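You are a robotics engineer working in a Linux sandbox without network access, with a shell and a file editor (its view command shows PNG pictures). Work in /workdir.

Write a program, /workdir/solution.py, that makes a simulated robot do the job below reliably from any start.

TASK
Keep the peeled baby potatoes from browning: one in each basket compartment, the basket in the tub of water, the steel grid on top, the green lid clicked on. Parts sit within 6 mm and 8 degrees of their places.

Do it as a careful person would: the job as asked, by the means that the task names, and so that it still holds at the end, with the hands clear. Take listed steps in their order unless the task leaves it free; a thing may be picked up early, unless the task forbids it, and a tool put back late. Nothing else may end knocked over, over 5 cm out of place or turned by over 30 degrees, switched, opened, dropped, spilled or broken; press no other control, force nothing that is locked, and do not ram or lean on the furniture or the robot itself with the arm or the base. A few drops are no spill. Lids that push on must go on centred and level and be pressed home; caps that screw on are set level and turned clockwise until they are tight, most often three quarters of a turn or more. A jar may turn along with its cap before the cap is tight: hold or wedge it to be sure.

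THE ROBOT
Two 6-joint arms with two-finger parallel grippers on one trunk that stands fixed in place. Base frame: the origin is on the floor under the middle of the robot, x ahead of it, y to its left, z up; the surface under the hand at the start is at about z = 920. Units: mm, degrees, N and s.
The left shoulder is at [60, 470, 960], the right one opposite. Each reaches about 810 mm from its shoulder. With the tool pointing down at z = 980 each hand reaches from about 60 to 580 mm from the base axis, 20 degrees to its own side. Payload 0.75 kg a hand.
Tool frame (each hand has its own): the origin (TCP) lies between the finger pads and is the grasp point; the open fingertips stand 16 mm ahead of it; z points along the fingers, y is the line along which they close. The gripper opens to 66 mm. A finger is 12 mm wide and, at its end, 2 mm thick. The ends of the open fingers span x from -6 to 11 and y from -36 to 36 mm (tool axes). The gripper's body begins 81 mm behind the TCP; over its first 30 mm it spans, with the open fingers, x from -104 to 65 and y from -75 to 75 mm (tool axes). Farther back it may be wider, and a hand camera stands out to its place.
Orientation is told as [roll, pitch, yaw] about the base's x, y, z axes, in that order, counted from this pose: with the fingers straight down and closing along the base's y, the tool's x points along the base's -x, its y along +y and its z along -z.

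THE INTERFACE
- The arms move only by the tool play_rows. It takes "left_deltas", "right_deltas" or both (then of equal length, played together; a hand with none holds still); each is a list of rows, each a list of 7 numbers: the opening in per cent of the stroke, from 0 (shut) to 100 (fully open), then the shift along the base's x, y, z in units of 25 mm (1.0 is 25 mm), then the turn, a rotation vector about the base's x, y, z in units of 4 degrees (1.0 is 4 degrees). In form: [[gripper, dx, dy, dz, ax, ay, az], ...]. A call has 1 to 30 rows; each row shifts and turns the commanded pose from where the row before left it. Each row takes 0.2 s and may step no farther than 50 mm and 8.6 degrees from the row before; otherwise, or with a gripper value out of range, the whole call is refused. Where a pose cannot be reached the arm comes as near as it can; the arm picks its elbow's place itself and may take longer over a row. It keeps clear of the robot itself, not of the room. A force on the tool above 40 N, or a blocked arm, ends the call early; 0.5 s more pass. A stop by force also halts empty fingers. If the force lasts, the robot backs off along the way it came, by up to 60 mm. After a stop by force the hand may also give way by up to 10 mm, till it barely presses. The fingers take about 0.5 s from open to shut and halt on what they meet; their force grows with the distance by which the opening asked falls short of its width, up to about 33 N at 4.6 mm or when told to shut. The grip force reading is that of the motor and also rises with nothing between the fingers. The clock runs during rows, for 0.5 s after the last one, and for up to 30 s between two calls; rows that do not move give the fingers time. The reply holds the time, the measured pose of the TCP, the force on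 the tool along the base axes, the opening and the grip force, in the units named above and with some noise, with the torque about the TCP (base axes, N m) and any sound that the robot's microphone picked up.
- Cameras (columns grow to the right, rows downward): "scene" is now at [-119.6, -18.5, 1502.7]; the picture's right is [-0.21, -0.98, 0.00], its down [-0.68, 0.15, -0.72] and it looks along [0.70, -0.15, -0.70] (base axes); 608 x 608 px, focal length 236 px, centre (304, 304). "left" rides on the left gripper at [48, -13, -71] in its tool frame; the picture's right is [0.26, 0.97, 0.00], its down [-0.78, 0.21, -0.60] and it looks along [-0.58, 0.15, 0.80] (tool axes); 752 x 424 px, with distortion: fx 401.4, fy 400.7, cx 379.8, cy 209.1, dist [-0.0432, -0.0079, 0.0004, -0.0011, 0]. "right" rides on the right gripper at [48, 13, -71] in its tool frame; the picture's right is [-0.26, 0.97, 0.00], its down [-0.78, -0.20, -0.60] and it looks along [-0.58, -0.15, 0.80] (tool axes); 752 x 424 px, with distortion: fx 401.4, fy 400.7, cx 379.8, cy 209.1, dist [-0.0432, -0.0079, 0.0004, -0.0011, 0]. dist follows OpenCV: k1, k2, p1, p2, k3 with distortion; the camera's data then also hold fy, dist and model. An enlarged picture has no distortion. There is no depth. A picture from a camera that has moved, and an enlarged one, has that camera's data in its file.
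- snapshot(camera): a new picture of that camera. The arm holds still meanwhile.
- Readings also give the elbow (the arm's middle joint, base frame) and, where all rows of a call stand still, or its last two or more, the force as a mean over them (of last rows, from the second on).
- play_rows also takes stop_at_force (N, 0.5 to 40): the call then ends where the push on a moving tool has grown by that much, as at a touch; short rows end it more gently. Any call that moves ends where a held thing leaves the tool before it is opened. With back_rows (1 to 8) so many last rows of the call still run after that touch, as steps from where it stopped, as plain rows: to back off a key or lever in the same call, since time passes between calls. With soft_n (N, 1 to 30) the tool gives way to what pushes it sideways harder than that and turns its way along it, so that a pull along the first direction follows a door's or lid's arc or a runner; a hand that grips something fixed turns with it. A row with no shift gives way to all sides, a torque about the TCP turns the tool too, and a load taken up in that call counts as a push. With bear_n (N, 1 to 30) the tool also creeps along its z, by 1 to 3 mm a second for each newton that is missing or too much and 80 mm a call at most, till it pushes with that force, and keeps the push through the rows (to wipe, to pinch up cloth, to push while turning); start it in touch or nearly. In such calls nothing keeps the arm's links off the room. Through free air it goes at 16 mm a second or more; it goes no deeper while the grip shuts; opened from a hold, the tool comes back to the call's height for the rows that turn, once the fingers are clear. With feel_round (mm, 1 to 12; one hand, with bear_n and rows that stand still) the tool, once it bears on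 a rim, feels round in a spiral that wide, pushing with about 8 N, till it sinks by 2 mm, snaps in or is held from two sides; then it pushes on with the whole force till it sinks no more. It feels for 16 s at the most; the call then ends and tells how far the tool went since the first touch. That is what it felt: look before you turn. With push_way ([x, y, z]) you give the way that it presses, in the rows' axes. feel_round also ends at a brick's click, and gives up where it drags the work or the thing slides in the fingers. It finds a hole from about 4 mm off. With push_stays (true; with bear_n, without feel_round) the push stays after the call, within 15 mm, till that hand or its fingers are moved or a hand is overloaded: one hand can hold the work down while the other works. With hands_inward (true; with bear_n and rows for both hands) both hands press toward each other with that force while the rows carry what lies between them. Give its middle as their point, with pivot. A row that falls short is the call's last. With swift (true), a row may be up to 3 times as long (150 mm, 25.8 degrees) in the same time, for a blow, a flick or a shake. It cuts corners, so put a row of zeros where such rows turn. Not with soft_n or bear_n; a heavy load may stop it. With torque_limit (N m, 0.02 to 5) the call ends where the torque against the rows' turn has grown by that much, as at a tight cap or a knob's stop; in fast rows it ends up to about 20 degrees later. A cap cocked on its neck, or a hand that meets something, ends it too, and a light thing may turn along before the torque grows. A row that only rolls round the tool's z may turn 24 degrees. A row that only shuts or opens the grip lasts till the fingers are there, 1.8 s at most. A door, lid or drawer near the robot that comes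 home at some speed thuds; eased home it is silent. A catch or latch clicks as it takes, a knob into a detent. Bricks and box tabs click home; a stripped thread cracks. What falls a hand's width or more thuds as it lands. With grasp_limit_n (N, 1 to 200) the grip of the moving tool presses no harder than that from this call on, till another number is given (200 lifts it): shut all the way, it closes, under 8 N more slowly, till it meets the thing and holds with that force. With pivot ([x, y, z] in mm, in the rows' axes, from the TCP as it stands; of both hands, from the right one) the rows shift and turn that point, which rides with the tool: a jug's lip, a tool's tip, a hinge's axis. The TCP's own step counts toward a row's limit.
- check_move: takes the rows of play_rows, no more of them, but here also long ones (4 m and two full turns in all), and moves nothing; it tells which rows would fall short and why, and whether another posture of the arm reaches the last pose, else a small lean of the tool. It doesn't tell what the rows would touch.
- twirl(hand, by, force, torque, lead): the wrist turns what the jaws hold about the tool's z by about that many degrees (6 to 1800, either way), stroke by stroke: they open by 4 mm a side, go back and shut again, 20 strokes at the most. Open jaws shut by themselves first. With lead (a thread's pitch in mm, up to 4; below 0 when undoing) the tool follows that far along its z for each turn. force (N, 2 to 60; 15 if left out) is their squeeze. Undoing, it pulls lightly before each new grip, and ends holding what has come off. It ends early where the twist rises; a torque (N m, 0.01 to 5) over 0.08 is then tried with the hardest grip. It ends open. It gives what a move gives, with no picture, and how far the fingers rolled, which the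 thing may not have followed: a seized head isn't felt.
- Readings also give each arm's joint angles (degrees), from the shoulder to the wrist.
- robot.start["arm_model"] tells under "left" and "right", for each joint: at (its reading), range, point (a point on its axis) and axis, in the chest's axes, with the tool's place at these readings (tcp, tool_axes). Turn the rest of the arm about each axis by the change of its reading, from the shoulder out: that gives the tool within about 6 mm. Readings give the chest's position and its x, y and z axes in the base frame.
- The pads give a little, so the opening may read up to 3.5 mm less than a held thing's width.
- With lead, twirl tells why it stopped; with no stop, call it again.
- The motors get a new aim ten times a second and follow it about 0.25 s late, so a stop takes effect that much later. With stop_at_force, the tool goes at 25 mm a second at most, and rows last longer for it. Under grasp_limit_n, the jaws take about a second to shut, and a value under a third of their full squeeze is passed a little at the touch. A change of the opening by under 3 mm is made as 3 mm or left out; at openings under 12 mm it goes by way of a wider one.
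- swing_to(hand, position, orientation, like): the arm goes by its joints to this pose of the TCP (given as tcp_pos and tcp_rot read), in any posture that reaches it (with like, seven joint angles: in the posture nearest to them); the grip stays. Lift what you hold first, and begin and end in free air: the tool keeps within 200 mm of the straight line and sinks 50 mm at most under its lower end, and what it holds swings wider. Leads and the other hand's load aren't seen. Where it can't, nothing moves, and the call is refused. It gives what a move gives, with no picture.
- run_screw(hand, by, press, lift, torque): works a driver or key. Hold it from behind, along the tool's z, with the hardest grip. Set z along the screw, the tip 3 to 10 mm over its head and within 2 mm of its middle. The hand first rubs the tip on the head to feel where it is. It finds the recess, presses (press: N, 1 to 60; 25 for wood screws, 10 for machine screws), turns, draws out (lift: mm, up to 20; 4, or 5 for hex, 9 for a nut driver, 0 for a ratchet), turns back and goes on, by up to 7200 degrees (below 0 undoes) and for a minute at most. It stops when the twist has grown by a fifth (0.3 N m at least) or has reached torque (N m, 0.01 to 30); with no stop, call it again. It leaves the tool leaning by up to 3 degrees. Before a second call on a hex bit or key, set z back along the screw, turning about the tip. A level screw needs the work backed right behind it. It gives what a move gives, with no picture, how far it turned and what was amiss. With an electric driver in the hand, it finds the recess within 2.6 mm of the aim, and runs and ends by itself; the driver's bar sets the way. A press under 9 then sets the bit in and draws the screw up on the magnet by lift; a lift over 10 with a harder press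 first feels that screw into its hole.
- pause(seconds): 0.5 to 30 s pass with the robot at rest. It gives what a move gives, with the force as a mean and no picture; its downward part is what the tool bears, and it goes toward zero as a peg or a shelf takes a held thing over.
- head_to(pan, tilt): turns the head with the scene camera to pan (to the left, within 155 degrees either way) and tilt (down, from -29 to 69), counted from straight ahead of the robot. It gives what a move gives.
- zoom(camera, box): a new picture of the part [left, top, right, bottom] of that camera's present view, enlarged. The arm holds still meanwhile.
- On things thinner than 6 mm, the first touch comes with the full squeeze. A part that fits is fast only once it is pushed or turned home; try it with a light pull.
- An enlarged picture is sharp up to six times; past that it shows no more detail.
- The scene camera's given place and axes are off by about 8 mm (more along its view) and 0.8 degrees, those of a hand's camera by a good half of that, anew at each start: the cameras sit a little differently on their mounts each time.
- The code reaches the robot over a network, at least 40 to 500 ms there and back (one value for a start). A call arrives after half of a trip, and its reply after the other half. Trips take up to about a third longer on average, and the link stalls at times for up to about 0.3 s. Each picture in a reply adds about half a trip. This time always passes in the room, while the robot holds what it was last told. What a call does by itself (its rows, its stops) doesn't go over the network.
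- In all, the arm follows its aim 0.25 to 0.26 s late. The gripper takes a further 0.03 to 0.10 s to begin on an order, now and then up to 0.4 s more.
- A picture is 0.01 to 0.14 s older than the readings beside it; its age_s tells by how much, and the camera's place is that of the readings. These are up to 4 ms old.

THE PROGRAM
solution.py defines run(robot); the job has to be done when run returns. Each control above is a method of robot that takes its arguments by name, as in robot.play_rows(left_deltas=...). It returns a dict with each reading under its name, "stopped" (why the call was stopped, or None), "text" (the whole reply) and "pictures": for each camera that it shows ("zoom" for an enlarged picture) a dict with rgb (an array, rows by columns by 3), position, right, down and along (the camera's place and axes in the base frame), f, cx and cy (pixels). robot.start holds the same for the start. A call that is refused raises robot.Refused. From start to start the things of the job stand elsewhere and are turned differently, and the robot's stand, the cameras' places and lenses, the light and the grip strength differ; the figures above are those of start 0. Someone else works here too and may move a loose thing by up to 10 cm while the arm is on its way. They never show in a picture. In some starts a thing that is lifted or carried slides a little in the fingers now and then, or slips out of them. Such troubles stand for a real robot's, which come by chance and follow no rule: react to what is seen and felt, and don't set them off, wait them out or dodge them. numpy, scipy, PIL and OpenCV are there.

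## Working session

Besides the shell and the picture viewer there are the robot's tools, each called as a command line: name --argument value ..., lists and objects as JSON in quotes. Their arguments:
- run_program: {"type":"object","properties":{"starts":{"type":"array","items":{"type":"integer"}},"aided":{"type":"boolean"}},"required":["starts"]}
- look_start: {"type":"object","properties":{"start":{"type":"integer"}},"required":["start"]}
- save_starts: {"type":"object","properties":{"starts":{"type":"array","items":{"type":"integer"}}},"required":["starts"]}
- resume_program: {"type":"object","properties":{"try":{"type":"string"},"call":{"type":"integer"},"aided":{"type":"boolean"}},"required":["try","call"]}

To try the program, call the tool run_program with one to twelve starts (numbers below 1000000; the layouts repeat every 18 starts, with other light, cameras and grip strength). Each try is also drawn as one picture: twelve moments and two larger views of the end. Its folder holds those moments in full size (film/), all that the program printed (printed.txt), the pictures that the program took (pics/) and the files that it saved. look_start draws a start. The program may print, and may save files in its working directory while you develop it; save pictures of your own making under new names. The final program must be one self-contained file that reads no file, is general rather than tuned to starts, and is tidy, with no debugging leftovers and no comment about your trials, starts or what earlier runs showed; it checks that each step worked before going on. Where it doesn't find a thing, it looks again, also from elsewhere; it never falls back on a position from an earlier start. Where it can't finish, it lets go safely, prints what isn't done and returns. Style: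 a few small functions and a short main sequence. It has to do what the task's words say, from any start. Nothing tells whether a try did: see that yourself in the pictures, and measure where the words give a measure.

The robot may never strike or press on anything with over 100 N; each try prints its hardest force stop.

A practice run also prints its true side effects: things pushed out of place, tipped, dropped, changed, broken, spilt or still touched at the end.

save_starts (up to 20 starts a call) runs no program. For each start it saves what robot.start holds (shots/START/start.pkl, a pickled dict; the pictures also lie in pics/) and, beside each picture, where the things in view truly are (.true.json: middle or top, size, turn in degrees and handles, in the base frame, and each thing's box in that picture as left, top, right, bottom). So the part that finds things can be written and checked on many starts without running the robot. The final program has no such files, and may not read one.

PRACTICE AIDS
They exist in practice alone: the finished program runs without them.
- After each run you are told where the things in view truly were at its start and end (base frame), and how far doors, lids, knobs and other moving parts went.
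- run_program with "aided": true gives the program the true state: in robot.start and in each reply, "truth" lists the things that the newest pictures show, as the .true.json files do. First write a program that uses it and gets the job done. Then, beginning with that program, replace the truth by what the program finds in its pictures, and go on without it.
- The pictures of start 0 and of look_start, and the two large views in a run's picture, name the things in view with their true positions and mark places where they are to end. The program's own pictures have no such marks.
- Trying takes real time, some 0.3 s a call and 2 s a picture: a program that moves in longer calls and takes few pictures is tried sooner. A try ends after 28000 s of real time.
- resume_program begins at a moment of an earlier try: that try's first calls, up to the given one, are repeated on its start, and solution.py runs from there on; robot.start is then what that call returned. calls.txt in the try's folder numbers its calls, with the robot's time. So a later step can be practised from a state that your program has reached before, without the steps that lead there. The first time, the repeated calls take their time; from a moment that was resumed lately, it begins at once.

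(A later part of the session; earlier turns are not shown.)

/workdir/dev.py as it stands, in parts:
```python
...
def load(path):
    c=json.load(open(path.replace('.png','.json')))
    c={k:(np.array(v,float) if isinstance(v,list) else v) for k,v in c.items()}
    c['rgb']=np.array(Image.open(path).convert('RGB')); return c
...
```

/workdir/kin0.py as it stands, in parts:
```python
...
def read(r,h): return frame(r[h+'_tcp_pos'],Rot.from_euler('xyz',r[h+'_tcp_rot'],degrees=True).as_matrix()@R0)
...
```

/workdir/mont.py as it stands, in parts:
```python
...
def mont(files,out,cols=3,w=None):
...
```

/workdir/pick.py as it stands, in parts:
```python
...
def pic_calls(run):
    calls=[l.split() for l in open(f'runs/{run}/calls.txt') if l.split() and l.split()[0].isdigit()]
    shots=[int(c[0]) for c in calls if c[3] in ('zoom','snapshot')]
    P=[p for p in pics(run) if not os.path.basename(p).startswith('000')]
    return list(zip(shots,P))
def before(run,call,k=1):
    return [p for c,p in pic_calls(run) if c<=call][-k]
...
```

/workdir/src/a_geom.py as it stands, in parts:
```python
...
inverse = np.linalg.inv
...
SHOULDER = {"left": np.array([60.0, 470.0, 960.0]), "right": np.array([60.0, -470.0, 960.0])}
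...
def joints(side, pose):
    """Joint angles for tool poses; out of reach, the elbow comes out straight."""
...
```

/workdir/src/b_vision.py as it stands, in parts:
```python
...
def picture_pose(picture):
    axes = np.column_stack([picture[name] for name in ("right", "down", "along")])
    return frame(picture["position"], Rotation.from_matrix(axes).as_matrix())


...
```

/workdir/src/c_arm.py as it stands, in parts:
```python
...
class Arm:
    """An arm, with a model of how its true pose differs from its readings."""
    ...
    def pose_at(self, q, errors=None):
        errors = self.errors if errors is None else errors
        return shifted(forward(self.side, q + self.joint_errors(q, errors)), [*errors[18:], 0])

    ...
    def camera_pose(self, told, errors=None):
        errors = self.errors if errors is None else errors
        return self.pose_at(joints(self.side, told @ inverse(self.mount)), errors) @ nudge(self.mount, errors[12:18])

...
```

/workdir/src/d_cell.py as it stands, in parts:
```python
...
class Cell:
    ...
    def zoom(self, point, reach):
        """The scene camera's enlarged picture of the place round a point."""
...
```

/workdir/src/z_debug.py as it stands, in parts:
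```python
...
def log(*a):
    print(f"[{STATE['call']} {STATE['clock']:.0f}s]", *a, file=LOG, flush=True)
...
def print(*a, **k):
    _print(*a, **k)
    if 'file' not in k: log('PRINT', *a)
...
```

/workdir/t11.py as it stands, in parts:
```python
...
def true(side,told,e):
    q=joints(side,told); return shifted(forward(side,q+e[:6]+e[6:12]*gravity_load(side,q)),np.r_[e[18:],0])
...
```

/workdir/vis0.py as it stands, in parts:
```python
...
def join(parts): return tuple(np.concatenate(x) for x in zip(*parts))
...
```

```bash
cd /workdir; cat src/f_job.py
```

```text
# ---------------------------------------------------------------- taking, carrying and letting go

def hover_over(cell, plan, pose, opening):
    """Brings the planned hand in front of a thing, with the other hand out of the way."""
    if plan.cost == np.inf:
        raise Trouble("neither hand can get at it")
    park(cell, but=plan.arm)
    plan.arm.opening = opening
    swing(cell, plan.arm, backed(pose @ plan.grip, HOVER))
    plan.arm.settle(backed(pose @ plan.grip, HOVER), 3)


def grasp(plan, thing, pose, width, force):
    """Goes in, shuts the fingers and makes sure that they hold something of about this width."""
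    arm = plan.arm
    arm.opening = plan.opening
    arm.glide(pose @ plan.grip)
    arm.settle(pose @ plan.grip, 1.2)
    arm.grip(0, grasp_limit_n=force)
    if not 0.7 * width < arm.width < 1.25 * width + 2:
        raise Trouble(f"the {arm.side} hand closed to {arm.width:.0f} mm, not on {width:.0f} mm")
    arm.load, arm.held, arm.taken_from = thing, inverse(arm.pose) @ pose, pose


def carry(cell, arm, end):
    """Takes the load to just above its end pose; gives the pose there."""
    way = carry_way(cell, arm.load, arm.pose @ arm.held, end)
    for pose in way:
        arm.glide(pose @ inverse(arm.held), 30)
    return way[-1]


def lower(arm, end):
    goal = shifted(end, 2 * UP) @ inverse(arm.held)
    arm.glide(goal, 9)
    arm.settle(goal, 1.8)


def release(cell, arm):
    if isinstance(arm.load, str):
        cell.parts[arm.load] = arm.pose @ arm.held
    arm.load = None
    arm.grip(arm.width + 14)
    arm.glide(backed(arm.pose, HOVER), 15)


def let_go(cell, arm):
    """After a failed step: puts back whatever the hand still holds, and draws the hand back."""
    if arm.load is not None:
        with suppress(Trouble):
            arm.grip(0)
            if arm.width > 8:
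                carry(cell, arm, arm.taken_from)
        with suppress(Trouble):
            if arm.width > 8:
                lower(arm, upright(arm.pose @ arm.held, arm.taken_from[2, 3]))
    if arm.load is not None or arm.pose[2, 3] < TABLE + 150:
        with suppress(Trouble):
            release(cell, arm)


# ---------------------------------------------------------------- potatoes

def free_compartments(cell):
    """The compartments of the basket in which no potato shows."""
    look_again(cell, "basket")
    basket = cell.parts["basket"]
    view = cell.zoom(basket[:3, 3] + 30 * UP, 110)
    spots = combinations(range(6, 62, 2), range(6, 62, 2), (32,))
    spots = spots[norm(spots[:, :2]) < 64]
    pixels = view.project(np.stack([apply(basket @ frame(axes=about(2, 90 * k)), spots) for k in range(4)]))
    shares = sample(potato_masks(view)[0][0], pixels).mean(1)
    return [k for k in range(4) if shares[k] < 0.12]


def misses(cell, place):
    return sum(norm(place - other) < 25 for other in cell.missed)


def loose_potatoes(cell, views):
    """The potatoes outside the basket that these views show."""
    def wanted(place):
        return (-170 < place[0] - cell.place_of("tub")[0] < 240 and -650 < place[1] < 520 and misses(cell, place) < 3
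                and all(norm((place - cell.place_of(name))[:2]) > 85 for name in ("basket", "tub")))

    found = []
    for potato in sorted((p for view in views for p in find_potatoes(view, wanted)), key=lambda p: -p.match):
        if all(norm(potato.pose[:3, 3] - other.pose[:3, 3]) > 28 for other in found):
            found.append(potato)
    return found


def choose_potato(cell, free):
    """The potato to fetch next and the plan for it; the hands' cameras search where the scene camera shows none."""
    for views in chain([scene_tiles(cell)], ([view] for view in hand_views(cell))):
        cell.potatoes, best = loose_potatoes(cell, views), (NO_PLAN, None)
        for potato in sorted(cell.potatoes, key=lambda p: norm(p.pose[:3, 3] - cell.place_of("basket"))):
            plan = plan_fetch(cell, potato, free)
            doubt = 5 * misses(cell, potato.pose[:3, 3]) + 100 * max(0.75 - potato.match, 0)
            best = min(best, (plan._replace(cost=plan.cost + doubt), potato), key=lambda pair: pair[0].cost)
            if best[0].cost < 5:
                break
        if best[1]:
            return best
    raise Trouble("no loose potato is to be seen within reach")


def take_potato(cell, plan, potato):
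    place = potato.pose[:3, 3]
    cell.missed.append(place)
    hover_over(cell, plan, potato.pose, plan.opening)
    near = find_potatoes(cell.snapshot(plan.arm), lambda seen: norm(seen - place) < 15, place[2])
    if not near:
        raise Trouble("the potato is not where it was")
    both = fit_potato(place, potato.outlines + near[0].outlines)
    pose = frame((both if both.match > 0.6 else near[0]).pose[:3, 3], potato.pose[:3, :3])
    grasp(plan, potato, pose, 2 * POTATO[1], 15)
    cell.missed.pop()
    cell.potatoes = [other for other in cell.potatoes if other is not potato]


def drop_in_basket(cell, arm, free):
    """Carries the held potato low into a free compartment and lets it go there."""
    arm.glide(shifted(arm.pose, 40 * UP), 20)
    for _ in range(4):
        plan = plan_drop(cell, arm, arm.held, free)
        if plan.cost == np.inf:
            raise Trouble("no compartment is in reach")
        above = shifted(plan.grip, (90 - (plan.grip @ arm.held)[2, 3]) * UP)
        swing(cell, arm, cell.parts["basket"] @ above)
        arm.settle(cell.parts["basket"] @ above, 3)
        if look_again(cell, "basket") < 8:
            break
    basket = cell.parts["basket"]
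    arm.settle(basket @ above, 1.5)
    arm.glide(basket @ plan.grip, 9)
    arm.settle(basket @ plan.grip, 1.5)
    arm.load = None
    arm.grip(arm.width + 9)
    arm.glide(basket @ above, 12)


def fill_basket(cell):
    """True if the basket is full; else brings one more potato nearer."""
    free = free_compartments(cell)
    if not free:
        cell.potatoes = []
        return True
    plan, potato = choose_potato(cell, free)
    take_potato(cell, plan, potato)
    if plan.end is None:
        drop_in_basket(cell, plan.arm, free)
    else:
        carry(cell, plan.arm, plan.end)
        lower(plan.arm, plan.end)
        release(cell, plan.arm)


# ---------------------------------------------------------------- basket, grid and lid

def take_part(cell, plan, name):
    arm, shape, pose = plan.arm, SHAPES[name], cell.parts[name]
    hover_over(cell, plan, pose, FULL_OPENING)
    seen = sight(cell.snapshot(arm), name, pose, [5, 5, 5, 2, 2, 2], 12)
    handle = shape.grip_height * UP
    if not seen or norm(apply(seen.pose, handle) - apply(pose, handle)) > 10:
        raise Trouble(f"the {name} is not where it was")
    grasp(plan, name, shifted(pose, apply(seen.pose, handle) - apply(pose, handle)), shape.grip_width, 200)
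    arm.held = shifted(arm.held, apply(arm.held, handle) * [0, -1, 0])


def line_up(cell, arm, goal):
    """Moves the hand until the scene camera sees the held part at the goal."""
    for _ in range(5):
        arm.settle(goal @ inverse(arm.held))
        guess = arm.pose @ arm.held
        seen = sight(cell.zoom(guess[:3, 3] + 20 * UP, 115), arm.load, guess, [4, 4, 4, 5, 5, 5], 15, (-10, 0))
        if not seen:
            raise Trouble(f"the {arm.load} is not seen in the hand")
        arm.held = inverse(arm.pose) @ seen.pose
        if size(gap(seen.pose, guess)) < 1.5:
            return


def deliver(cell, name, seat):
    """Puts a part on its seat in the tub or, where no hand reaches both, down on the way there."""
    plan = plan_step(cell, name, cell.parts[name], lambda arm, start: plan_move(cell, arm, name, start, seat))
    take_part(cell, plan, name)
    above = carry(cell, plan.arm, plan.end)
    if norm(plan.end[:3, 3] - seat) < 1 and look_again(cell, "tub") > 3:
        raise Trouble("the tub has been moved")
    line_up(cell, plan.arm, above)
    lower(plan.arm, plan.end)
    release(cell, plan.arm)


def seat_in_tub(cell, name):
    look_again(cell, "tub")
    return upright(cell.parts["tub"], TABLE + SEATS[name])[:3, 3]


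def find_post(cell):
    """Finds the sunken basket by the tip of its post, which refraction does not displace; None if it is not there."""
    seat = seat_in_tub(cell, "basket")
    view = cell.zoom(seat + 60 * UP, 110)
    facing = frame(seat, about(2, heading(seat - view.pose[:3, 3])))
    seen = max((refine(view, "post", shifted(facing, shift), [5, 5, 0.3, 0.2, 0.2], 4)
                for shift in combinations((-4, 0, 4), (-4, 0, 4), (0,))), key=lambda sighting: sighting.match)
    if seen.match > SHAPES["post"].least_match and norm(seen.pose[:3, 3] - seat) < 7:
        cell.parts["basket"] = seen.pose
        return seen


def sink_basket(cell):
    """True if the basket stands in the tub; else moves it nearer."""
    if find_post(cell):
        return True
    if fill_basket(cell):
        deliver(cell, "basket", seat_in_tub(cell, "basket"))


def hub_is_on(post):
    """Whether steel covers the post below its green tip."""
    spots = apply(post.pose, combinations((-6,), (-3, 0, 3), (70, 82))).reshape(3, 2, 3)
    shaft, tip = sample(post.view.blurred("green", 1), post.view.project(spots)).mean(0)
    return shaft < 0.45 * tip


def lay_grid(cell):
    """True if the grid lies on the basket; else moves it nearer."""
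    post = find_post(cell)
    if post and hub_is_on(post):
        cell.parts["grid"] = shifted(post.pose, BASKET_RIM * UP)
        return True
    look_again(cell, "grid")
    deliver(cell, "grid", cell.place_of("basket") + BASKET_RIM * UP)


def clicked(cell):
    return any(word in arm.heard for arm in cell.arms.values() for word in ("snap", "click"))


def press_lid(cell):
    """Presses the knob with the shut fingertips, harder and harder, until the lid clicks."""
    plan = cheapest(plan_press(cell, arm) for arm in cell.arms.values())
    hover_over(cell, plan, cell.parts["lid"], 0)
    arm, touch = plan.arm, cell.parts["lid"] @ plan.grip
    arm.glide(shifted(touch, 8 * UP))
    arm.settle(shifted(touch, 8 * UP))
    arm.glide(touch, 4)
    for force in range(5, 40, 4):
        if not clicked(cell):
            arm.press(force)
    arm.press(0)
    arm.glide(backed(arm.pose, HOVER), 15)


def close_lid(cell):
    """True if the lid has clicked home; else moves it nearer or presses it."""
    look_again(cell, "lid")
    offset = cell.place_of("lid") - upright(cell.parts["tub"], TABLE + SEATS["lid"])[:3, 3]
    if clicked(cell) and norm(offset) < 6 and tilt(cell.parts["lid"]) < 2:
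        return True
    if norm(offset) < 5 and tilt(cell.parts["lid"]) < 1.5:
        press_lid(cell)
    else:
        for arm in cell.arms.values():
            arm.heard = ""
        deliver(cell, "lid", seat_in_tub(cell, "lid") + 1.5 * UP)
```

```bash
cd /workdir; cat dev.py pick.py mont.py t17.py; ls runs/009_start1 runs/009_start1/pics | head -40; ls shots shots/1 shots/1/pics
```

```text
import numpy as np, cv2, json, pickle
from PIL import Image
from scipy.spatial.transform import Rotation as Rot
from scipy.optimize import least_squares
def load(path):
    c=json.load(open(path.replace('.png','.json')))
    c={k:(np.array(v,float) if isinstance(v,list) else v) for k,v in c.items()}
    c['rgb']=np.array(Image.open(path).convert('RGB')); return c
def proj(c,P):
    d=np.asarray(P,float)-c['position']; z=d@c['along']; x=d@c['right']/z; y=d@c['down']/z
    if 'dist' in c:
        k1,k2,p1,p2,k3=c['dist']; r=x*x+y*y; k=1+r*(k1+r*(k2+r*k3))
        x,y=x*k+2*p1*x*y+p2*(r+2*x*x), y*k+p1*(r+2*y*y)+2*p2*x*y
    return np.stack([c['cx']+c['f']*x,c['cy']+c.get('fy',c['f'])*y],-1)
def circ(r,h,n=180):
    a=np.linspace(0,2*np.pi,n,endpoint=False); return np.stack([r*np.cos(a),r*np.sin(a),np.full(n,h)],1)
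def overlay(c,curves,out,s=3,box=None):
    im=cv2.resize(c['rgb'],None,fx=s,fy=s,interpolation=cv2.INTER_CUBIC)
    for P,col in curves:
        uv=proj(c,P)*s-0.5
        for p in uv: cv2.circle(im,tuple(int(round(v*16)) for v in p),12,col,-1,cv2.LINE_AA,4)
    if box: im=im[box[1]*s:box[3]*s,box[0]*s:box[2]*s]
    Image.fromarray(im).save(out)
def show(view,info,out,s=2):
    im=cv2.resize(view.rgb.astype(np.uint8),None,fx=s,fy=s,interpolation=cv2.INTER_CUBIC)
    for m,g,w in zip(info['mid'],info['good'],info['w']):
        if np.abs(m).max()<3000: cv2.circle(im,tuple(int(round(((v+.5)*s-.5)*16)) for v in m),24,(0,80,255) if g else ((255,0,0) if w>0.3 else (255,255,0)),-1,cv2.LINE_AA,4)
    Image.fromarray(im).save(out)
import sys,re,glob,os
# pick.py run pattern  -> last picture before each log line that matches
def pics(run):
    return sorted(glob.glob(f'runs/{run}/pics/*.png'), key=lambda p:int(os.path.basename(p).split('_')[0]))
def pic_calls(run):
    calls=[l.split() for l in open(f'runs/{run}/calls.txt') if l.split() and l.split()[0].isdigit()]
    shots=[int(c[0]) for c in calls if c[3] in ('zoom','snapshot')]
    P=[p for p in pics(run) if not os.path.basename(p).startswith('000')]
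    return list(zip(shots,P))
def before(run,call,k=1):
    return [p for c,p in pic_calls(run) if c<=call][-k]
if __name__=='__main__':
    run=sys.argv[1]
    for l in open(f'runs/{run}/log.txt'):
        if re.search(sys.argv[2],l): print(before(run,int(l[1:].split()[0]),int(sys.argv[3]) if len(sys.argv)>3 else 1))
import sys
from PIL import Image, ImageDraw
def mont(files,out,cols=3,w=None):
    ims=[Image.open(f).convert('RGB') for f in files]
    if w: ims=[i.resize((w,int(i.height*w/i.width)),Image.LANCZOS) for i in ims]
    W=max(i.width for i in ims);H=max(i.height for i in ims)
    M=Image.new('RGB',(W*cols,H*((len(ims)+cols-1)//cols)))
    for k,(i,f) in enumerate(zip(ims,files)):
        ImageDraw.Draw(i).text((3,3),'/'.join(f.split('/')[-3:])[-40:],fill=(255,255,0))
        M.paste(i,((k%cols)*W,(k//cols)*H))
    M.save(out)
if __name__=='__main__':
    mont(sys.argv[4:],sys.argv[1],int(sys.argv[2]),int(sys.argv[3]) or None)
exec(''.join(open(f'src/{n}.py').read() for n in ('a_geom','b_vision','c_arm','d_cell','e_plan','f_job')))
import pickle,time,resource
class R: start=pickle.load(open('shots/0/start.pkl','rb'))
cell=Cell(R)
cell.parts={'grid':frame([452,-11,920]),'basket':frame([460,164,920]),'lid':frame([430,-500,920]),'tub':frame([383,-188,920])}
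for arm in cell.arms.values():
  for free in ([0,1,2,3],[0],[1],[2],[3]):
    t=time.time(); p=plan_drop(cell,arm,frame([0,0,8],DOWN),free); print(arm.side,free,p.cost,time.time()-t)
print(resource.getrusage(resource.RUSAGE_SELF).ru_maxrss//1000)
runs/009_start1:
calls.txt
film
film.png
log.txt
pics
printed.txt
servo.pkl
solution.py

runs/009_start1/pics:
000_left.json
000_left.png
000_right.json
000_right.png
000_scene.json
000_scene.png
002_zoom.json
002_zoom.png
003_zoom.json
003_zoom.png
004_zoom.json
004_zoom.png
006_zoom.json
006_zoom.png
007_zoom.json
007_zoom.png
008_zoom.json
008_zoom.png
012_left.json
012_left.png
015_left.json
015_left.png
018_left.json
018_left.png
021_left.json
021_left.png
023_left.json
023_left.png
026_left.json
shots:
0
1
10
11
12
13
14
15
16
17
2
3
4
5
6
7
8
9

shots/1:
pics
start.pkl

shots/1/pics:
000_left.json
000_left.png
000_left.true.json
000_right.json
000_right.png
000_right.true.json
000_scene.json
000_scene.png
000_scene.true.json
```

```bash
cd /workdir; grep -v -E "settle|glide|sight|fit_errors" runs/009_start14/log.txt | cut -c1-260 | head -120
```

```text
[1 5s] swing left [ 300.  517. 1160.] lean 0 to 0 x 180 q [ 12. -18.  89.  -1. 109.  12.] miss [-1.9 -2.2 -1.9  0.6 -0.3 -0. ] (1 calls 5.4s)
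[7 5s] survey {'grid': '[576.  157.9 920.3] tilt 0.0 yaw -0', 'basket': '[558.1 326.3 920. ] tilt 0.1 yaw 1', 'lid': '[ 453.3 -264.6  919.9] tilt 0.1 yaw 0', 'tub': '[487.  -36.6 920. ] tilt 0.0 yaw 0'} SCENE [[0.999963, -1.6e-05, 0.008546, -12.805247], [-1.6e
[8 16s] swing left [ 547.   447.6 1113.5] lean 5 to -16 x 74 q [ -3.  29.  37.  -1. 110. 103.] miss [ 2.6  4.1  0.7 -0.1 -1.6 -0.2] (1 calls 5.6s)
[10 21s] swing left [ 440.5  327.9 1116.8] lean 0 to 0 x 164 q [-20.  12.  64.   1. 103.  -2.] miss [-2.2 -0.   6.4  0.7  0.6  0.3] (1 calls 5.9s)
[12 26s] swing left [ 517.2  220.  1119.6] lean 15 to -16 x -106 q [ -31.   30.   34.    7.  100. -101.] miss [ 3.4 -0.7 -6.9 -1.1  1.5 -0.1] (1 calls 5.9s)
[14 31s] swing left [ 593.6  338.8 1153. ] lean 30 to -36 x -36 q [ -10.   32.   29.  -11.   93. -156.] miss [-0.3 -0.7  1.1 -0.3 -1.2 -0.3] (1 calls 5.3s)
[16 34s] swing left [ 582.2  199.7 1123.3] lean 45 to -51 x -51 q [ -21.   24.   57.  -22.   61. -145.] miss [-2.1 -3.4  7.4 -0.5 -0.6 -1.5] (1 calls 4.7s)
[18 38s] swing left [ 490.2   86.1 1116.3] lean 35 to -31 x -105 q [ -44.   24.   52.    7.   69. -121.] miss [ 5.5  2.6 -1.5  1.3  0.   1.2] (1 calls 5.2s)
[20 46s] swing left [ 300.  517. 1160.] lean 0 to 0 x 180 q [ 10. -17.  87.  -0. 109.  13.] miss [-3.4  0.7 -7.9  1.2  1.4  1.1] (1 calls 8.6s)
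[21 46s] look_again basket moved 0.3 [557.9 326.  920. ] tilt 0.1 yaw 1 (1 calls 2.3s)
[22 46s] look_again grid moved 0.6 [576.5 158.2 920.1] tilt 0.0 yaw -0 (1 calls 1.5s)
[22 46s] calibrate [  0.5   0.1  -0.7  -1.4   0.1  -1.5  -0.    0.    0.1  -0.8  -0.4   0.   -3.1   1.3   1.5   0.2  -0.2  -0.1 -10.6   3.4] (15 calls 69.4s)
[23 52s] swing right [ 412.  -145.6 1109. ] lean 5 to 28 x 118 q [ 43.  25.  45.  -2. 106. 105.] miss [-0.4  2.2  3.1  1.4 -0.4 -0.1] (1 calls 6.1s)
[25 56s] swing right [ 339.  -290.1 1090.7] lean 0 to 0 x -152 q [32. -4. 87.  0. 96.  4.] miss [-1.  -2.9  3.5 -1.  -0.1  0.3] (1 calls 6.5s)
[27 62s] swing right [ 455.9 -403.9 1098.4] lean 10 to 28 x -62 q [   8.    3.   77.    3.   91. -111.] miss [ 4.7  0.2 -3.6 -0.4 -0.6 -0.1] (1 calls 6.2s)
[30 73s] swing right [ 501.3 -257.1 1124.2] lean 25 to 48 x 48 q [ 21.  14.  62.   9.  82. 153.] miss [-0.7  0.5  1.8  1.2 -0.1  0.1] (2 calls 12.6s)
[32 76s] swing right [ 504.4  -78.9 1177.5] lean 45 to 65 x 65 q [ 34.  30.  33.  21.  77. 151.] miss [-1.9  1.3 -1.5  0.1  0.   0.8] (1 calls 5.2s)
[36 93s] swing right [ 500.3   70.9 1135.6] lean 65 to 31 x 31 q [  57.   43.   31.  -32.   49. -148.] miss [ 1.2 -2.4  3.7  0.3 -1.1 -1.2] (3 calls 21.6s)
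[39 103s] swing right [ 300. -517. 1160.] lean 0 to 0 x 180 q [-11. -18.  91.  -2. 106. -11.] miss [-0.5  4.4  6.1  1.3  1.3  1.1] (2 calls 13.0s)
[40 103s] look_again basket moved 0.3 [558.1 326.2 920. ] tilt 0.1 yaw 1 (1 calls 2.3s)
[41 103s] look_again grid moved 0.5 [576.1 158.  920.2] tilt 0.0 yaw -0 (1 calls 2.3s)
[42 103s] look_again lid moved 0.6 [ 453.8 -264.6  919.7] tilt 0.1 yaw 0 (1 calls 1.6s)
[43 103s] look_again tub moved 0.3 [487.3 -36.7 920. ] tilt 0.1 yaw 0 (1 calls 1.9s)
[43 103s] calibrate [-0.3  0.4 -0.6  1.  -0.3  0.9  0.  -0.   0.1 -0.2 -0.1  0.  -1.  -4.3 10.8 -0.2  0.   0.1 -8.9  1.7] (21 calls 92.6s)
[44 103s] look_again basket moved 0.3 [557.8 326.  920.1] tilt 0.1 yaw 1 (1 calls 2.1s)
[45 103s] free_compartments [0, 1, 2, 3] (2 calls 4.3s)
[47 103s] loose_potatoes ['[439.8 369.9 941.1] 82 0.94', '[422.   88.5 941.2] -67 0.85', '[413.5 197.4 941.2] -2 0.69', '[431.7 254.8 941.2] -176 0.60'] (0 calls 0.1s)
[47 103s] plan_drop cost 11.4 left [-30.6 -30.6  47.5] lean 16 to 45 x -135 open None end None (0 calls 0.1s)
[47 103s] plan_step cost -0.0 left [2.  0.4 7.7] lean 15 to -170 x 10 open 62 end None (0 calls 0.8s)
[48 111s] swing left [ 439.3  388.8 1011.6] lean 15 to -88 x 92 q [ -5.   5.  93. -13.  81.  87.] miss [ 6.5 -2.8 -4.  -0.4 -0.9 -0.1] (1 calls 5.8s)
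[51 113s] fit_potato [433.9 366.4 946.3] tilt 0.0 yaw 70 0.60 truth [(445, 364, 945, 3), (440, 249, 945, 3), (422, 192, 945, 3), (428, 85, 945, 3)] (0 calls 0.0s)
[57 120s] grip left width 38.4 (1 calls 3.4s)
[57 120s] grasp cost -0.0 left [2.  0.4 7.7] lean 15 to -170 x 10 open 62 end None held [0.9 0.1 6.5] (6 calls 11.0s)
[60 124s] plan_drop cost 12.1 left [-30.8 -30.9  45.4] lean 32 to 45 x -135 open None end None (0 calls 0.1s)
[61 130s] swing left [ 527.3  294.8 1016.1] lean 32 to 46 x -134 q [-33.  21.  72.  33.  77. -81.] miss [  1.2   2.  -13.    1.2   2.7   1.3] (1 calls 13.5s)
[63 131s] look_again basket moved 0.4 [558.1 326.3 919.9] tilt 0.0 yaw 1 (1 calls 2.9s)
[72 141s] grip left width 46.5 (1 calls 3.1s)
[78 152s] swing left [ 300.  517. 1160.] lean 0 to 0 x 180 q [ 10. -18.  86.   0. 110.  12.] miss [  1.4   0.6 -15.9   0.7   2.5   0.4] (1 calls 6.9s)
[79 152s] look_again basket moved 2.7 [555.5 325.8 920. ] tilt 0.1 yaw -0 (1 calls 2.6s)
[80 152s] free_compartments [0, 1, 3] (2 calls 4.8s)
[82 152s] loose_potatoes ['[422.   88.5 941.2] 113 1.00', '[414.1 197.2 941.2] 1 0.88', '[431.3 254.7 941.2] -177 0.65'] (0 calls 0.1s)
[82 152s] plan_drop cost 11.4 left [-32.7  32.7  40.9] lean 16 to -45 x -45 open None end None (0 calls 0.1s)
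[82 152s] plan_step cost 0.6 left [-0.7 -0.2  8. ] lean 5 to 20 x -160 open 62 end None (0 calls 0.7s)
[82 152s] plan_drop cost 11.2 left [-31.3  31.3  45.9] lean 24 to -45 x -45 open None end None (0 calls 0.2s)
[82 152s] plan_step cost 0.7 left [-1.9 -0.7  7.7] lean 15 to 20 x 20 open 62 end None (0 calls 0.8s)
[84 162s] swing left [ 396.5  190.3 1011.7] lean 15 to 21 x 21 q [-47.  13.  84.  16.  80. 112.] miss [ 9.7 -3.   5.7 -2.  -1.7 -0.1] (2 calls 10.7s)
[87 164s] PRINT Starting the step anew: the potato is not where it was.
[88 166s] grip left width 65.7 (1 calls 2.1s)
[93 172s] let_go left (6 calls 10.4s)
[93 172s] let_go right (0 calls 0.0s)
[95 180s] swing left [ 300.  517. 1160.] lean 0 to 0 x 180 q [ 10. -18.  89.   1. 107.  12.] miss [-0.4  0.1 -5.7  0.   2.7  0.1] (2 calls 9.4s)
[96 180s] look_again basket moved 0.1 [555.6 325.9 920. ] tilt 0.1 yaw -0 (1 calls 3.1s)
[97 180s] free_compartments [0, 1, 3] (2 calls 5.3s)
[99 180s] loose_potatoes ['[421.9  88.5 941.2] 114 0.88', '[413.9 197.5 941.2] -3 0.83', '[430.4 254.4 941.2] 7 0.62'] (0 calls 0.1s)
[99 180s] plan_drop cost 11.8 left [-30.6  30.6  47.5] lean 16 to -45 x 135 open None end None (0 calls 0.1s)
[99 180s] plan_step cost 1.1 left [0. 0. 8.] lean 0 to 0 x 20 open 62 end None (0 calls 0.6s)
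[99 180s] plan_drop cost 11.5 left [-30.6  30.6  47.5] lean 16 to -45 x 135 open None end None (0 calls 0.1s)
[99 180s] plan_step cost 1.3 left [-2.6 -0.9  7.5] lean 20 to 20 x -160 open 62 end None (0 calls 0.5s)
[99 180s] plan_drop cost 11.9 left [-31.3  31.3  45.9] lean 24 to -45 x -45 open None end None (0 calls 0.1s)
[99 180s] plan_step cost -0.0 left [1.4 0.  7.9] lean 10 to 180 x 180 open 62 end None (0 calls 0.4s)
[100 189s] swing left [ 416.8  100.1 1013.1] lean 10 to -66 x -66 q [ -46.   27.   61.   -0.   84. -158.] miss [ 7.8 -1.9 -0.2 -2.4  0.4 -0.1] (1 calls 8.8s)
[103 191s] fit_potato [417.4  88.  945.6] tilt 0.0 yaw -62 0.58 truth [(540, 297, 941, 3), (440, 249, 945, 3), (422, 192, 945, 3), (428, 85, 945, 3)] (0 calls 0.0s)
[110 200s] grip left width 37.2 (1 calls 4.9s)
[110 200s] grasp cost -0.0 left [1.4 0.  7.9] lean 10 to 180 x 180 open 62 end None held [ 0.1 -0.4  4.8] (7 calls 13.4s)
[113 203s] plan_drop cost 13.0 left [-31.5  30.9  52.2] lean 0 to 0 x -45 open None end None (0 calls 0.1s)
[114 208s] swing left [ 524.2  357.1 1014.8] lean 0 to -38 x -45 q [ -14.   25.   62.    1.   92. -146.] miss [  1.5  -1.1 -10.3   0.7   1.6   0.6] (1 calls 8.6s)
[116 209s] look_again basket moved 0.0 [555.6 325.9 920. ] tilt 0.1 yaw -0 (1 calls 2.1s)
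[123 217s] grip left width 45.9 (1 calls 2.6s)
[128 227s] swing left [ 300.  517. 1160.] lean 0 to 0 x 180 q [ 11. -17.  88.  -1. 108.  12.] miss [-3.   1.1 -5.5  1.9  2.1  0.3] (1 calls 6.8s)
[129 227s] look_again basket moved 0.1 [555.5 326.  920. ] tilt 0.1 yaw -0 (1 calls 2.4s)
[130 227s] free_compartments [0, 3] (2 calls 4.5s)
[132 227s] loose_potatoes ['[413.8 197.2 941.2] 1 0.83', '[430.2 255.  941.3] -176 0.69'] (0 calls 0.1s)
[132 227s] plan_drop cost 12.8 left [ 29.6 -29.6  51.8] lean 16 to -45 x -45 open None end None (0 calls 0.1s)
[132 227s] plan_step cost 2.2 left [-0.7 -0.2  8. ] lean 5 to 20 x -160 open 62 end None (0 calls 0.6s)
[132 227s] plan_drop cost 13.1 left [28.8 28.8 55.2] lean 24 to 45 x 45 open None end None (0 calls 0.1s)
[132 227s] plan_step cost 2.6 left [-1.9 -0.7  7.7] lean 15 to 20 x 20 open 62 end None (0 calls 0.5s)
[134 237s] swing left [ 396.2  190.3 1011.7] lean 15 to 21 x 21 q [-47.  13.  84.  16.  80. 112.] miss [ 8.3 -2.5  0.5 -1.7 -1.   0.1] (2 calls 10.5s)
[137 239s] fit_potato [411.6 195.6 944. ] tilt 0.0 yaw 0 0.69 truth [(540, 297, 941, 3), (440, 249, 945, 3), (422, 192, 945, 3), (539, 360, 940, 22)] (0 calls 0.0s)
[151 256s] grip left width 39.6 (1 calls 5.1s)
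[151 256s] grasp cost 7.6 left [-1.9 -0.7  7.7] lean 15 to 20 x 20 open 62 end None held [-0.1 -0.6  8.3] (14 calls 23.3s)
[154 259s] plan_drop cost 13.1 left [ 28.4 -29.2  55.5] lean 24 to -45 x -45 open None end None (0 calls 0.1s)
[157 274s] swing left [ 583.6  296.7 1017.7] lean 24 to -45 x -45 q [ -15.   25.   63.  -10.   69. -146.] miss [ -0.   -1.9 -14.2  -1.1   2.3  -0.8] (3 calls 28.2s)
[159 274s] look_again basket moved 0.0 [555.5 326.  920. ] tilt 0.0 yaw -0 (1 calls 1.8s)
[167 284s] grip left width 48.3 (1 calls 2.8s)
[172 294s] swing left [ 300.  517. 1160.] lean 0 to 0 x 180 q [ 11. -19.  88.  -1. 108.  13.] miss [  3.7   4.3 -13.9   1.9   3.5   1.4] (1 calls 7.2s)
[173 294s] look_again basket moved 0.2 [555.5 325.8 920. ] tilt 0.1 yaw -0 (1 calls 1.7s)
[174 294s] free_compartments [0] (2 calls 3.5s)
[176 294s] loose_potatoes ['[431.3 254.8 941.2] -177 0.71'] (0 calls 0.1s)
[176 294s] plan_drop cost 12.7 left [29.6 29.6 52.4] lean 16 to 45 x 45 open None end None (0 calls 0.1s)
[176 294s] plan_step cost 0.7 left [0. 0. 8.] lean 0 to 0 x 180 open 62 end None (0 calls 0.5s)
[178 304s] swing left [ 431.3  254.8 1014.2] lean 0 to 0 x 3 q [-31.  17.  78.   3.  88. 148.] miss [ 5.3 -1.   7.4 -2.5 -1.6  0.3] (2 calls 9.1s)
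[182 307s] fit_potato [429.9 252.5 943.7] tilt 0.0 yaw 5 0.71 truth [(540, 296, 941, 3), (440, 249, 945, 3), (591, 286, 940, 19), (539, 360, 940, 22)] (0 calls 0.0s)
[189 316s] grip left width 37.2 (1 calls 3.1s)
[189 316s] grasp cost 4.9 left [0. 0. 8.] lean 0 to 0 x 180 open 62 end None held [0.9 0.5 7. ] (7 calls 12.0s)
[192 320s] plan_drop cost 12.9 left [30.7 30.1 52.3] lean 16 to 45 x -135 open None end None (0 calls 0.1s)
[194 330s] swing left [ 586.2  355.8 1017. ] lean 16 to 45 x -135 q [-18.  32.  49.  15.  88. -60.] miss [  2.    2.2 -14.4   0.9   2.7   0.9] (2 calls 16.1s)
[196 331s] look_again basket moved 0.0 [555.5 325.9 920. ] tilt 0.1 yaw -0 (1 calls 2.0s)
[206 343s] grip left width 46.2 (1 calls 2.7s)
[211 352s] swing left [ 300.  517. 1160.] lean 0 to 0 x 180 q [ 10. -16.  86.   0. 109.  12.] miss [-5.4 -0.1 -6.3  0.9  0.5  0.5] (1 calls 5.2s)
[212 352s] look_again basket moved 0.6 [554.9 325.7 920. ] tilt 0.1 yaw -0 (1 calls 1.6s)
[213 352s] free_compartments [] (2 calls 3.0s)
[214 352s] look_again tub moved 0.0 [487.3 -36.7 920. ] tilt 0.1 yaw 0 (1 calls 1.2s)
[215 352s] find_post None [554.9 325.7 920. ] tilt 0.1 yaw -0 tub [487.3 -36.7 920. ] truth [(563, 322, 963, 0)] [] (2 calls 2.4s)
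[216 352s] look_again basket moved 0.3 [555.1 325.9 919.9] tilt 0.0 yaw -0 (1 calls 1.9s)
[217 352s] free_compartments [] (2 calls 3.5s)
[218 352s] look_again tub moved 0.0 [487.3 -36.7 920. ] tilt 0.1 yaw 0 (1 calls 1.5s)
[219 352s] resting_places [array([402.3, 113.3, 928. ]), array([402.3, 143.3, 928. ]), array([402.3, 173.3, 928. ])] (1 calls 1.6s)
[219 352s] plan_step cost 7.5 left [-1.2  1.  79.8] lean 15 to -40 x 140 open 44 end [402.3 113.3 928. ] tilt 0.0 yaw -0 (1 calls 3.9s)
[220 361s] swing left [ 541.   337.8 1062.5] lean 15 to -40 x 140 q [-13.  21.  62.  -6.  85.  29.] miss [ 7.2  0.4 -0.3 -0.1 -1.2  0.1] (1 calls 7.0s)
[229 371s] grip left width 12.9 (1 calls 3.0s)
[229 371s] grasp cost 7.5 left [-1.2  1.  79.8] lean 15 to -40 x 140 open 44 end [402.3 113.3 928. ] tilt 0.0 yaw -0 held [19.   0.1 77. ] (7 calls 10.5s)
[252 398s] line_up miss [-0.1 -0.6  1.  -0.1 -0.  -0.1] (9 calls 18.0s)
[265 412s] grip left width 27.0 (1 calls 1.9s)
[271 423s] swing left [ 300.  517. 1160.] lean 0 to 0 x 180 q [  9. -18.  87.   1. 109.  11.] miss [  0.1  -0.8 -11.4  -0.3   1.7  -0.5] (1 calls 6.4s)
[272 423s] look_again tub moved 0.0 [487.3 -36.7 920. ] tilt 0.1 yaw 0 (1 calls 1.2s)
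[273 423s] find_post None [402.7 112.8 932.9] tilt 0.3 yaw -0 tub [487.3 -36.7 920. ] truth [(411, 110, 971, 0)] [] (2 calls 2.7s)
[274 423s] look_again basket moved 4.6 [402.8 113.3 928.3] tilt 0.1 yaw -0 (1 calls 2.5s)
[275 423s] free_compartments [] (2 calls 4.4s)
[276 423s] look_again tub moved 0.0 [487.3 -36.7 920. ] tilt 0.1 yaw 0 (1 calls 1.3s)
[276 423s] plan_step cost 3.5 right [-1.7 -4.6 77.4] lean 55 to 70 x 70 open 44 end [487.3 -36.7 926. ] tilt 0.0 yaw -0 (0 calls 0.2s)
```

```bash
cd /workdir; ls runs/009_start14/film | head -30; cat runs/009_start14/printed.txt | head -20; python3 - <<'E'
import json
print(json.load(open('shots/1/pics/000_scene.true.json')))
E
python3 pick.py 009_start14 "not where it was"; python3 pick.py 009_start2 "not where it was" | head -5;  python3 pick.py 009_start7 "not where it was" | head; python3 pick.py 009_start11 "not where it was" | head
```

```text
00_0s.png
01_26s.png
02_69s.png
03_101s.png
04_131s.png
05_170s.png
06_227s.png
07_288s.png
08_364s.png
09_455s.png
10_589s.png
11_705s.png
Starting the step anew: the potato is not where it was.
Starting the step anew: the right arm stopped: stopped in row 4 (right hand): the held thing left the tool; the commanded pose is now the measured one.
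Starting the step anew: the right hand met something.
Done: the potatoes are under water, under the grid and the lid.
{'time_s': 0.0, 'things': [{'name': 'soaking basket', 'centre': [455.0, 115.0, 963.0], 'size': [146.0, 146.0, 86.0], 'yaw': -90.0, 'tilt': 0, 'foot_top_z': [920.0, 1006.0], 'box': [175, 282, 227, 326]}, {'name': 'baby potato', 'centre': [296.0, 148.0, 945.0], 'size': [50.0, 38.0, 34.0], 'yaw': -96.0, 'tilt': 3, 'foot_top_z': [926.0, 963.0], 'box': [186, 340, 205, 354]}, {'name': 'baby potato', 'centre': [278.0, -283.0, 936.0], 'size': [50.0, 38.0, 34.0], 'yaw': -90.0, 'tilt': 22, 'foot_top_z': [912.0, 961.0], 'box': [330, 303, 345, 315]}, {'name': 'baby potato', 'centre': [326.0, -13.0, 945.0], 'size': [50.0, 38.0, 34.0], 'yaw': -175.0, 'tilt': 3, 'foot_top_z': [926.0, 963.0], 'box': [243, 315, 257, 330]}, {'name': 'steel sinker grid', 'centre': [478.0, -50.0, 934.0], 'size': [138.0, 138.0, 28.0], 'yaw': -95.0, 'tilt': 0, 'foot_top_z': [920.0, 948.0], 'box': [232, 277, 272, 305]}, {'name': 'soaking tub lid', 'centre': [407.0, -460.0, 938.0], 'size': [170.0, 170.0, 36.0], 'yaw': -106.0, 'tilt': 0, 'foot_top_z': [920.0, 956.0], 'box': [342, 258, 388, 289]}, {'name': 'glass soaking tub', 'centre': [395.0, -240.0, 970.0], 'size': [164.0, 164.0, 100.0], 'yaw': -90.0, 'tilt': 0, 'foot_top_z': [920.0, 1020.0], 'box': [285, 254, 337, 309]}, {'name': 'cloth drawer', 'centre': [459.0, -500.0, 781.0], 'handles': [[258.0, -500.0, 802.0]], 'moves': 'slides', 'axis': [-1.0, 0.0, 0.0], 'now': 0.0, 'shut_open': [0.0, 350.0], 'box': [311, 291, 446, 348]}]}
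runs/009_start14/pics/107_left.png
runs/009_start2/pics/071_left.png
runs/009_start2/pics/129_left.png
runs/009_start2/pics/145_left.png
runs/009_start2/pics/164_left.png
runs/009_start2/pics/181_left.png
runs/009_start7/pics/192_left.png
runs/009_start11/pics/154_left.png
```

View /workdir/runs/009_start14/film.png

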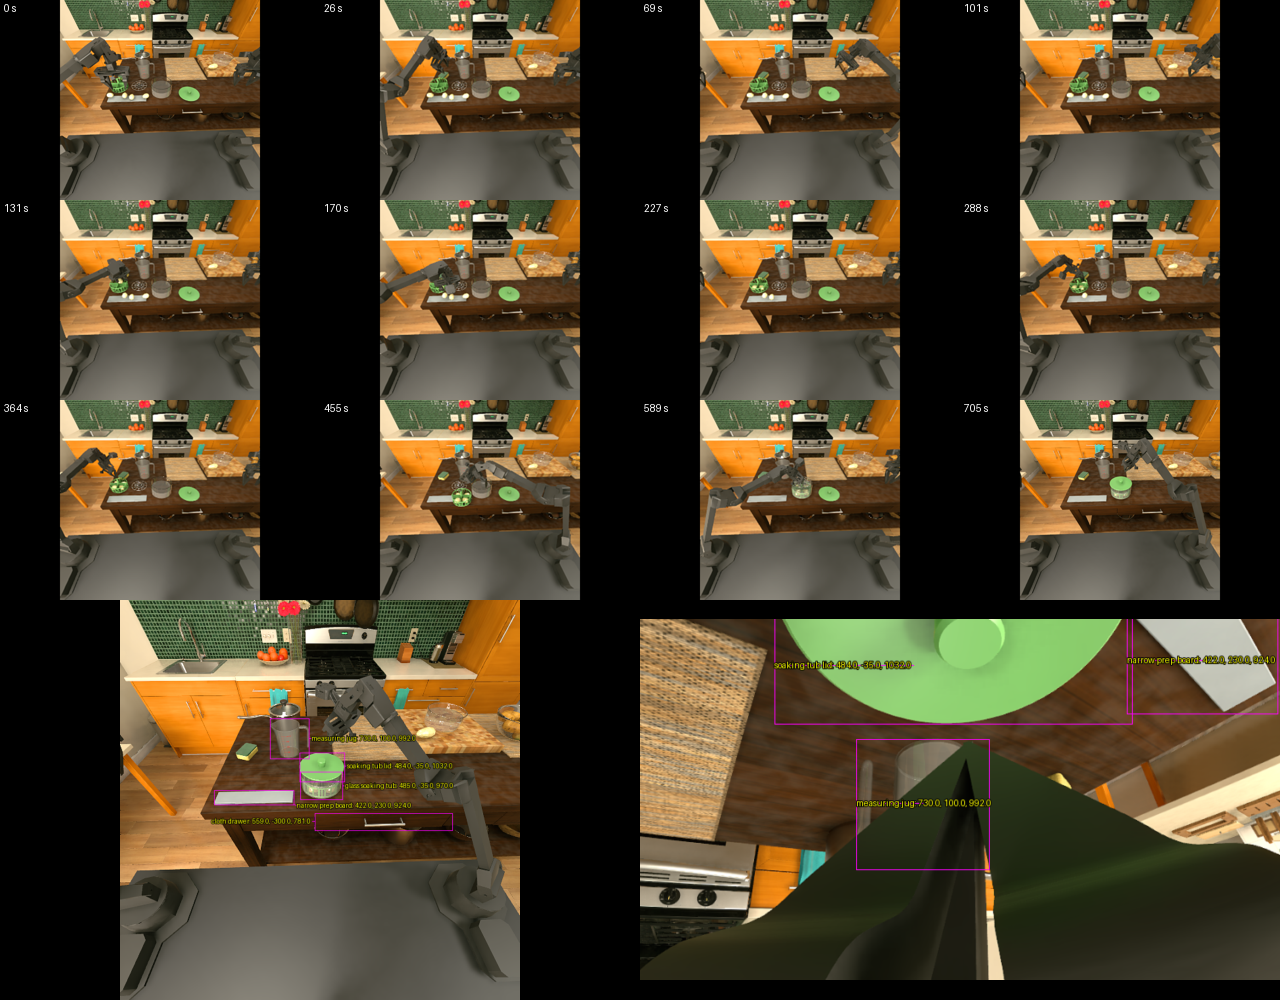

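```bash
cd /workdir; python3 mont.py tmp/m.png 3 600 runs/009_start14/pics/107_left.png runs/009_start2/pics/071_left.png runs/009_start2/pics/129_left.png runs/009_start2/pics/145_left.png runs/009_start7/pics/192_left.png runs/009_start11/pics/154_left.png $(python3 pick.py 009_start3 "fit_potato" | head -3)
```

```text
(no output)
```

View /workdir/tmp/m.png

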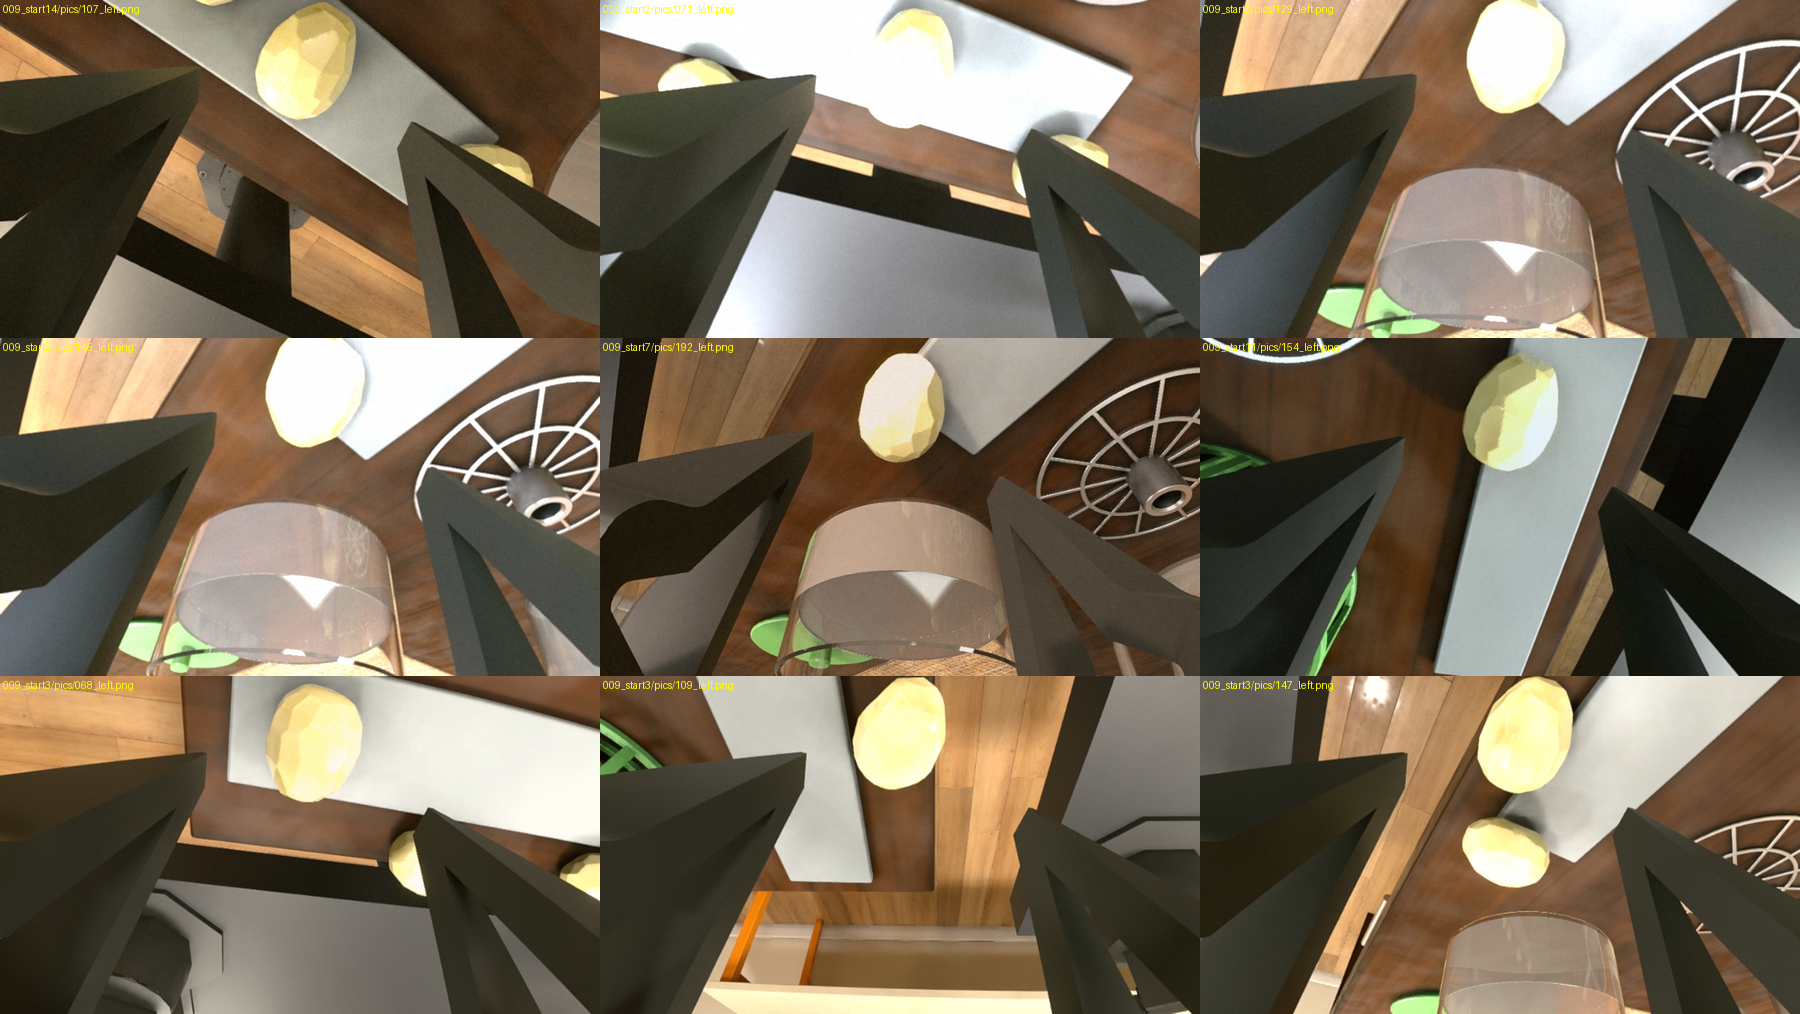

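```bash
cd /workdir; cat > t19.py <<'E'
# dataset of potato views from aided runs
exec(''.join(open(f'src/{n}.py').read() for n in ('a_geom','b_vision','c_arm','d_cell')))
import pickle,re,glob,json,os
from dev import load
from pick import pic_calls,before
D=[]
for run in sorted(os.listdir('runs')):
    if not run.startswith('009'): continue
    L=open(f'runs/{run}/log.txt').read().splitlines()
    scene=np.array(eval([l for l in L if ' SCENE ' in l][0].split(' SCENE ')[1].split(' (')[0]))
    errs=[np.array(re.search(r'calibrate \[(.*?)\]',l).group(1).split(),float) for l in L if re.search(r'\] calibrate \[',l)]
    tub=np.array(re.search(r"'tub': '\[(.*?)\]",[l for l in L if ' SCENE ' in l][0]).group(1).split(),float)
    t0=int([l for l in L if re.search(r'\] calibrate \[',l)][-1][1:].split()[0])
    t1=min([int(l[1:].split()[0]) for l in L if 'free_compartments []' in l]+[9999])
    class R: start={}
    calls=pic_calls(run)
    s0=pickle.load(open(f'shots/{int(run[9:])%18}/start.pkl','rb'))
    class R: start=s0
    arms={s:Arm(R,s) for s in SHOULDER}
    for s,e in zip(('left','right'),errs): arms[s].errors=e
    tiles=set()
    for l in L:
        if 'loose_potatoes' in l:
            c=int(l[1:].split()[0]); a=before(run,c,1)
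            tiles|={a,before(run,c,2)} if 'zoom' in a else {a}
    comp={before(run,int(l[1:].split()[0])) for l in L if '] free_compartments' in l}
    for c,p in calls:
        pic=load(p)
        if 'zoom' in p:
            if p in tiles or p in comp: D.append(dict(run=run,call=c,path=p,kind='tile' if p in tiles else 'comp',pose=scene@picture_pose(pic),tub=tub))
        elif t0<c<t1:
            arm=arms['left' if 'left' in p else 'right']; told=picture_pose(pic)
            q=joints(arm.side,told@inverse(arm.mount))
            D.append(dict(run=run,call=c,path=p,kind='search' if p in tiles else 'close',pose=arm.camera_pose(told),tool=arm.pose_at(q),tub=tub))
pickle.dump(D,open('tmp/pot.pkl','wb'))
from collections import Counter
print(Counter((d['run'],d['kind']) for d in D))
E
python3 t19.py
python3 - <<'E'
import glob,subprocess,os
from PIL import Image
runs=[r for r in sorted(os.listdir('/workdir/runs')) if r[:3] in('006','009')]
ims=[]
for r in runs:
    f=sorted(glob.glob(f'/workdir/runs/{r}/pics/*zoom.png'))[0]
    ims.append(f)
subprocess.run(['python3','/workdir/mont.py','/workdir/tmp/m.png','6','330']+ims)
E
```

```text
Counter({('009_start1', 'search'): 160, ('009_start4', 'search'): 150, ('009_start6', 'search'): 135, ('009_start17', 'search'): 126, ('009_start2', 'search'): 83, ('009_start1', 'tile'): 36, ('009_start17', 'tile'): 36, ('009_start2', 'tile'): 36, ('009_start4', 'tile'): 36, ('009_start6', 'tile'): 36, ('009_start1', 'comp'): 18, ('009_start17', 'comp'): 18, ('009_start2', 'comp'): 18, ('009_start4', 'comp'): 18, ('009_start6', 'comp'): 18, ('009_start2', 'close'): 14, ('009_start11', 'tile'): 12, ('009_start14', 'tile'): 10, ('009_start7', 'tile'): 10, ('009_start11', 'comp'): 9, ('009_start14', 'comp'): 9, ('009_start12', 'tile'): 8, ('009_start3',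 'tile'): 8, ('009_start5', 'tile'): 8, ('009_start6', 'close'): 8, ('009_start7', 'comp'): 8, ('009_start8', 'tile'): 8, ('009_start12', 'comp'): 7, ('009_start17', 'close'): 7, ('009_start3', 'comp'): 7, ('009_start5', 'comp'): 7, ('009_start8', 'comp'): 7, ('009_start11', 'close'): 6, ('009_start14', 'close'): 5, ('009_start7', 'close'): 5, ('009_start12', 'close'): 4, ('009_start3', 'close'): 4, ('009_start5', 'close'): 4, ('009_start8', 'close'): 4, ('009_start4', 'close'): 3, ('009_start1', 'close'): 2})
```

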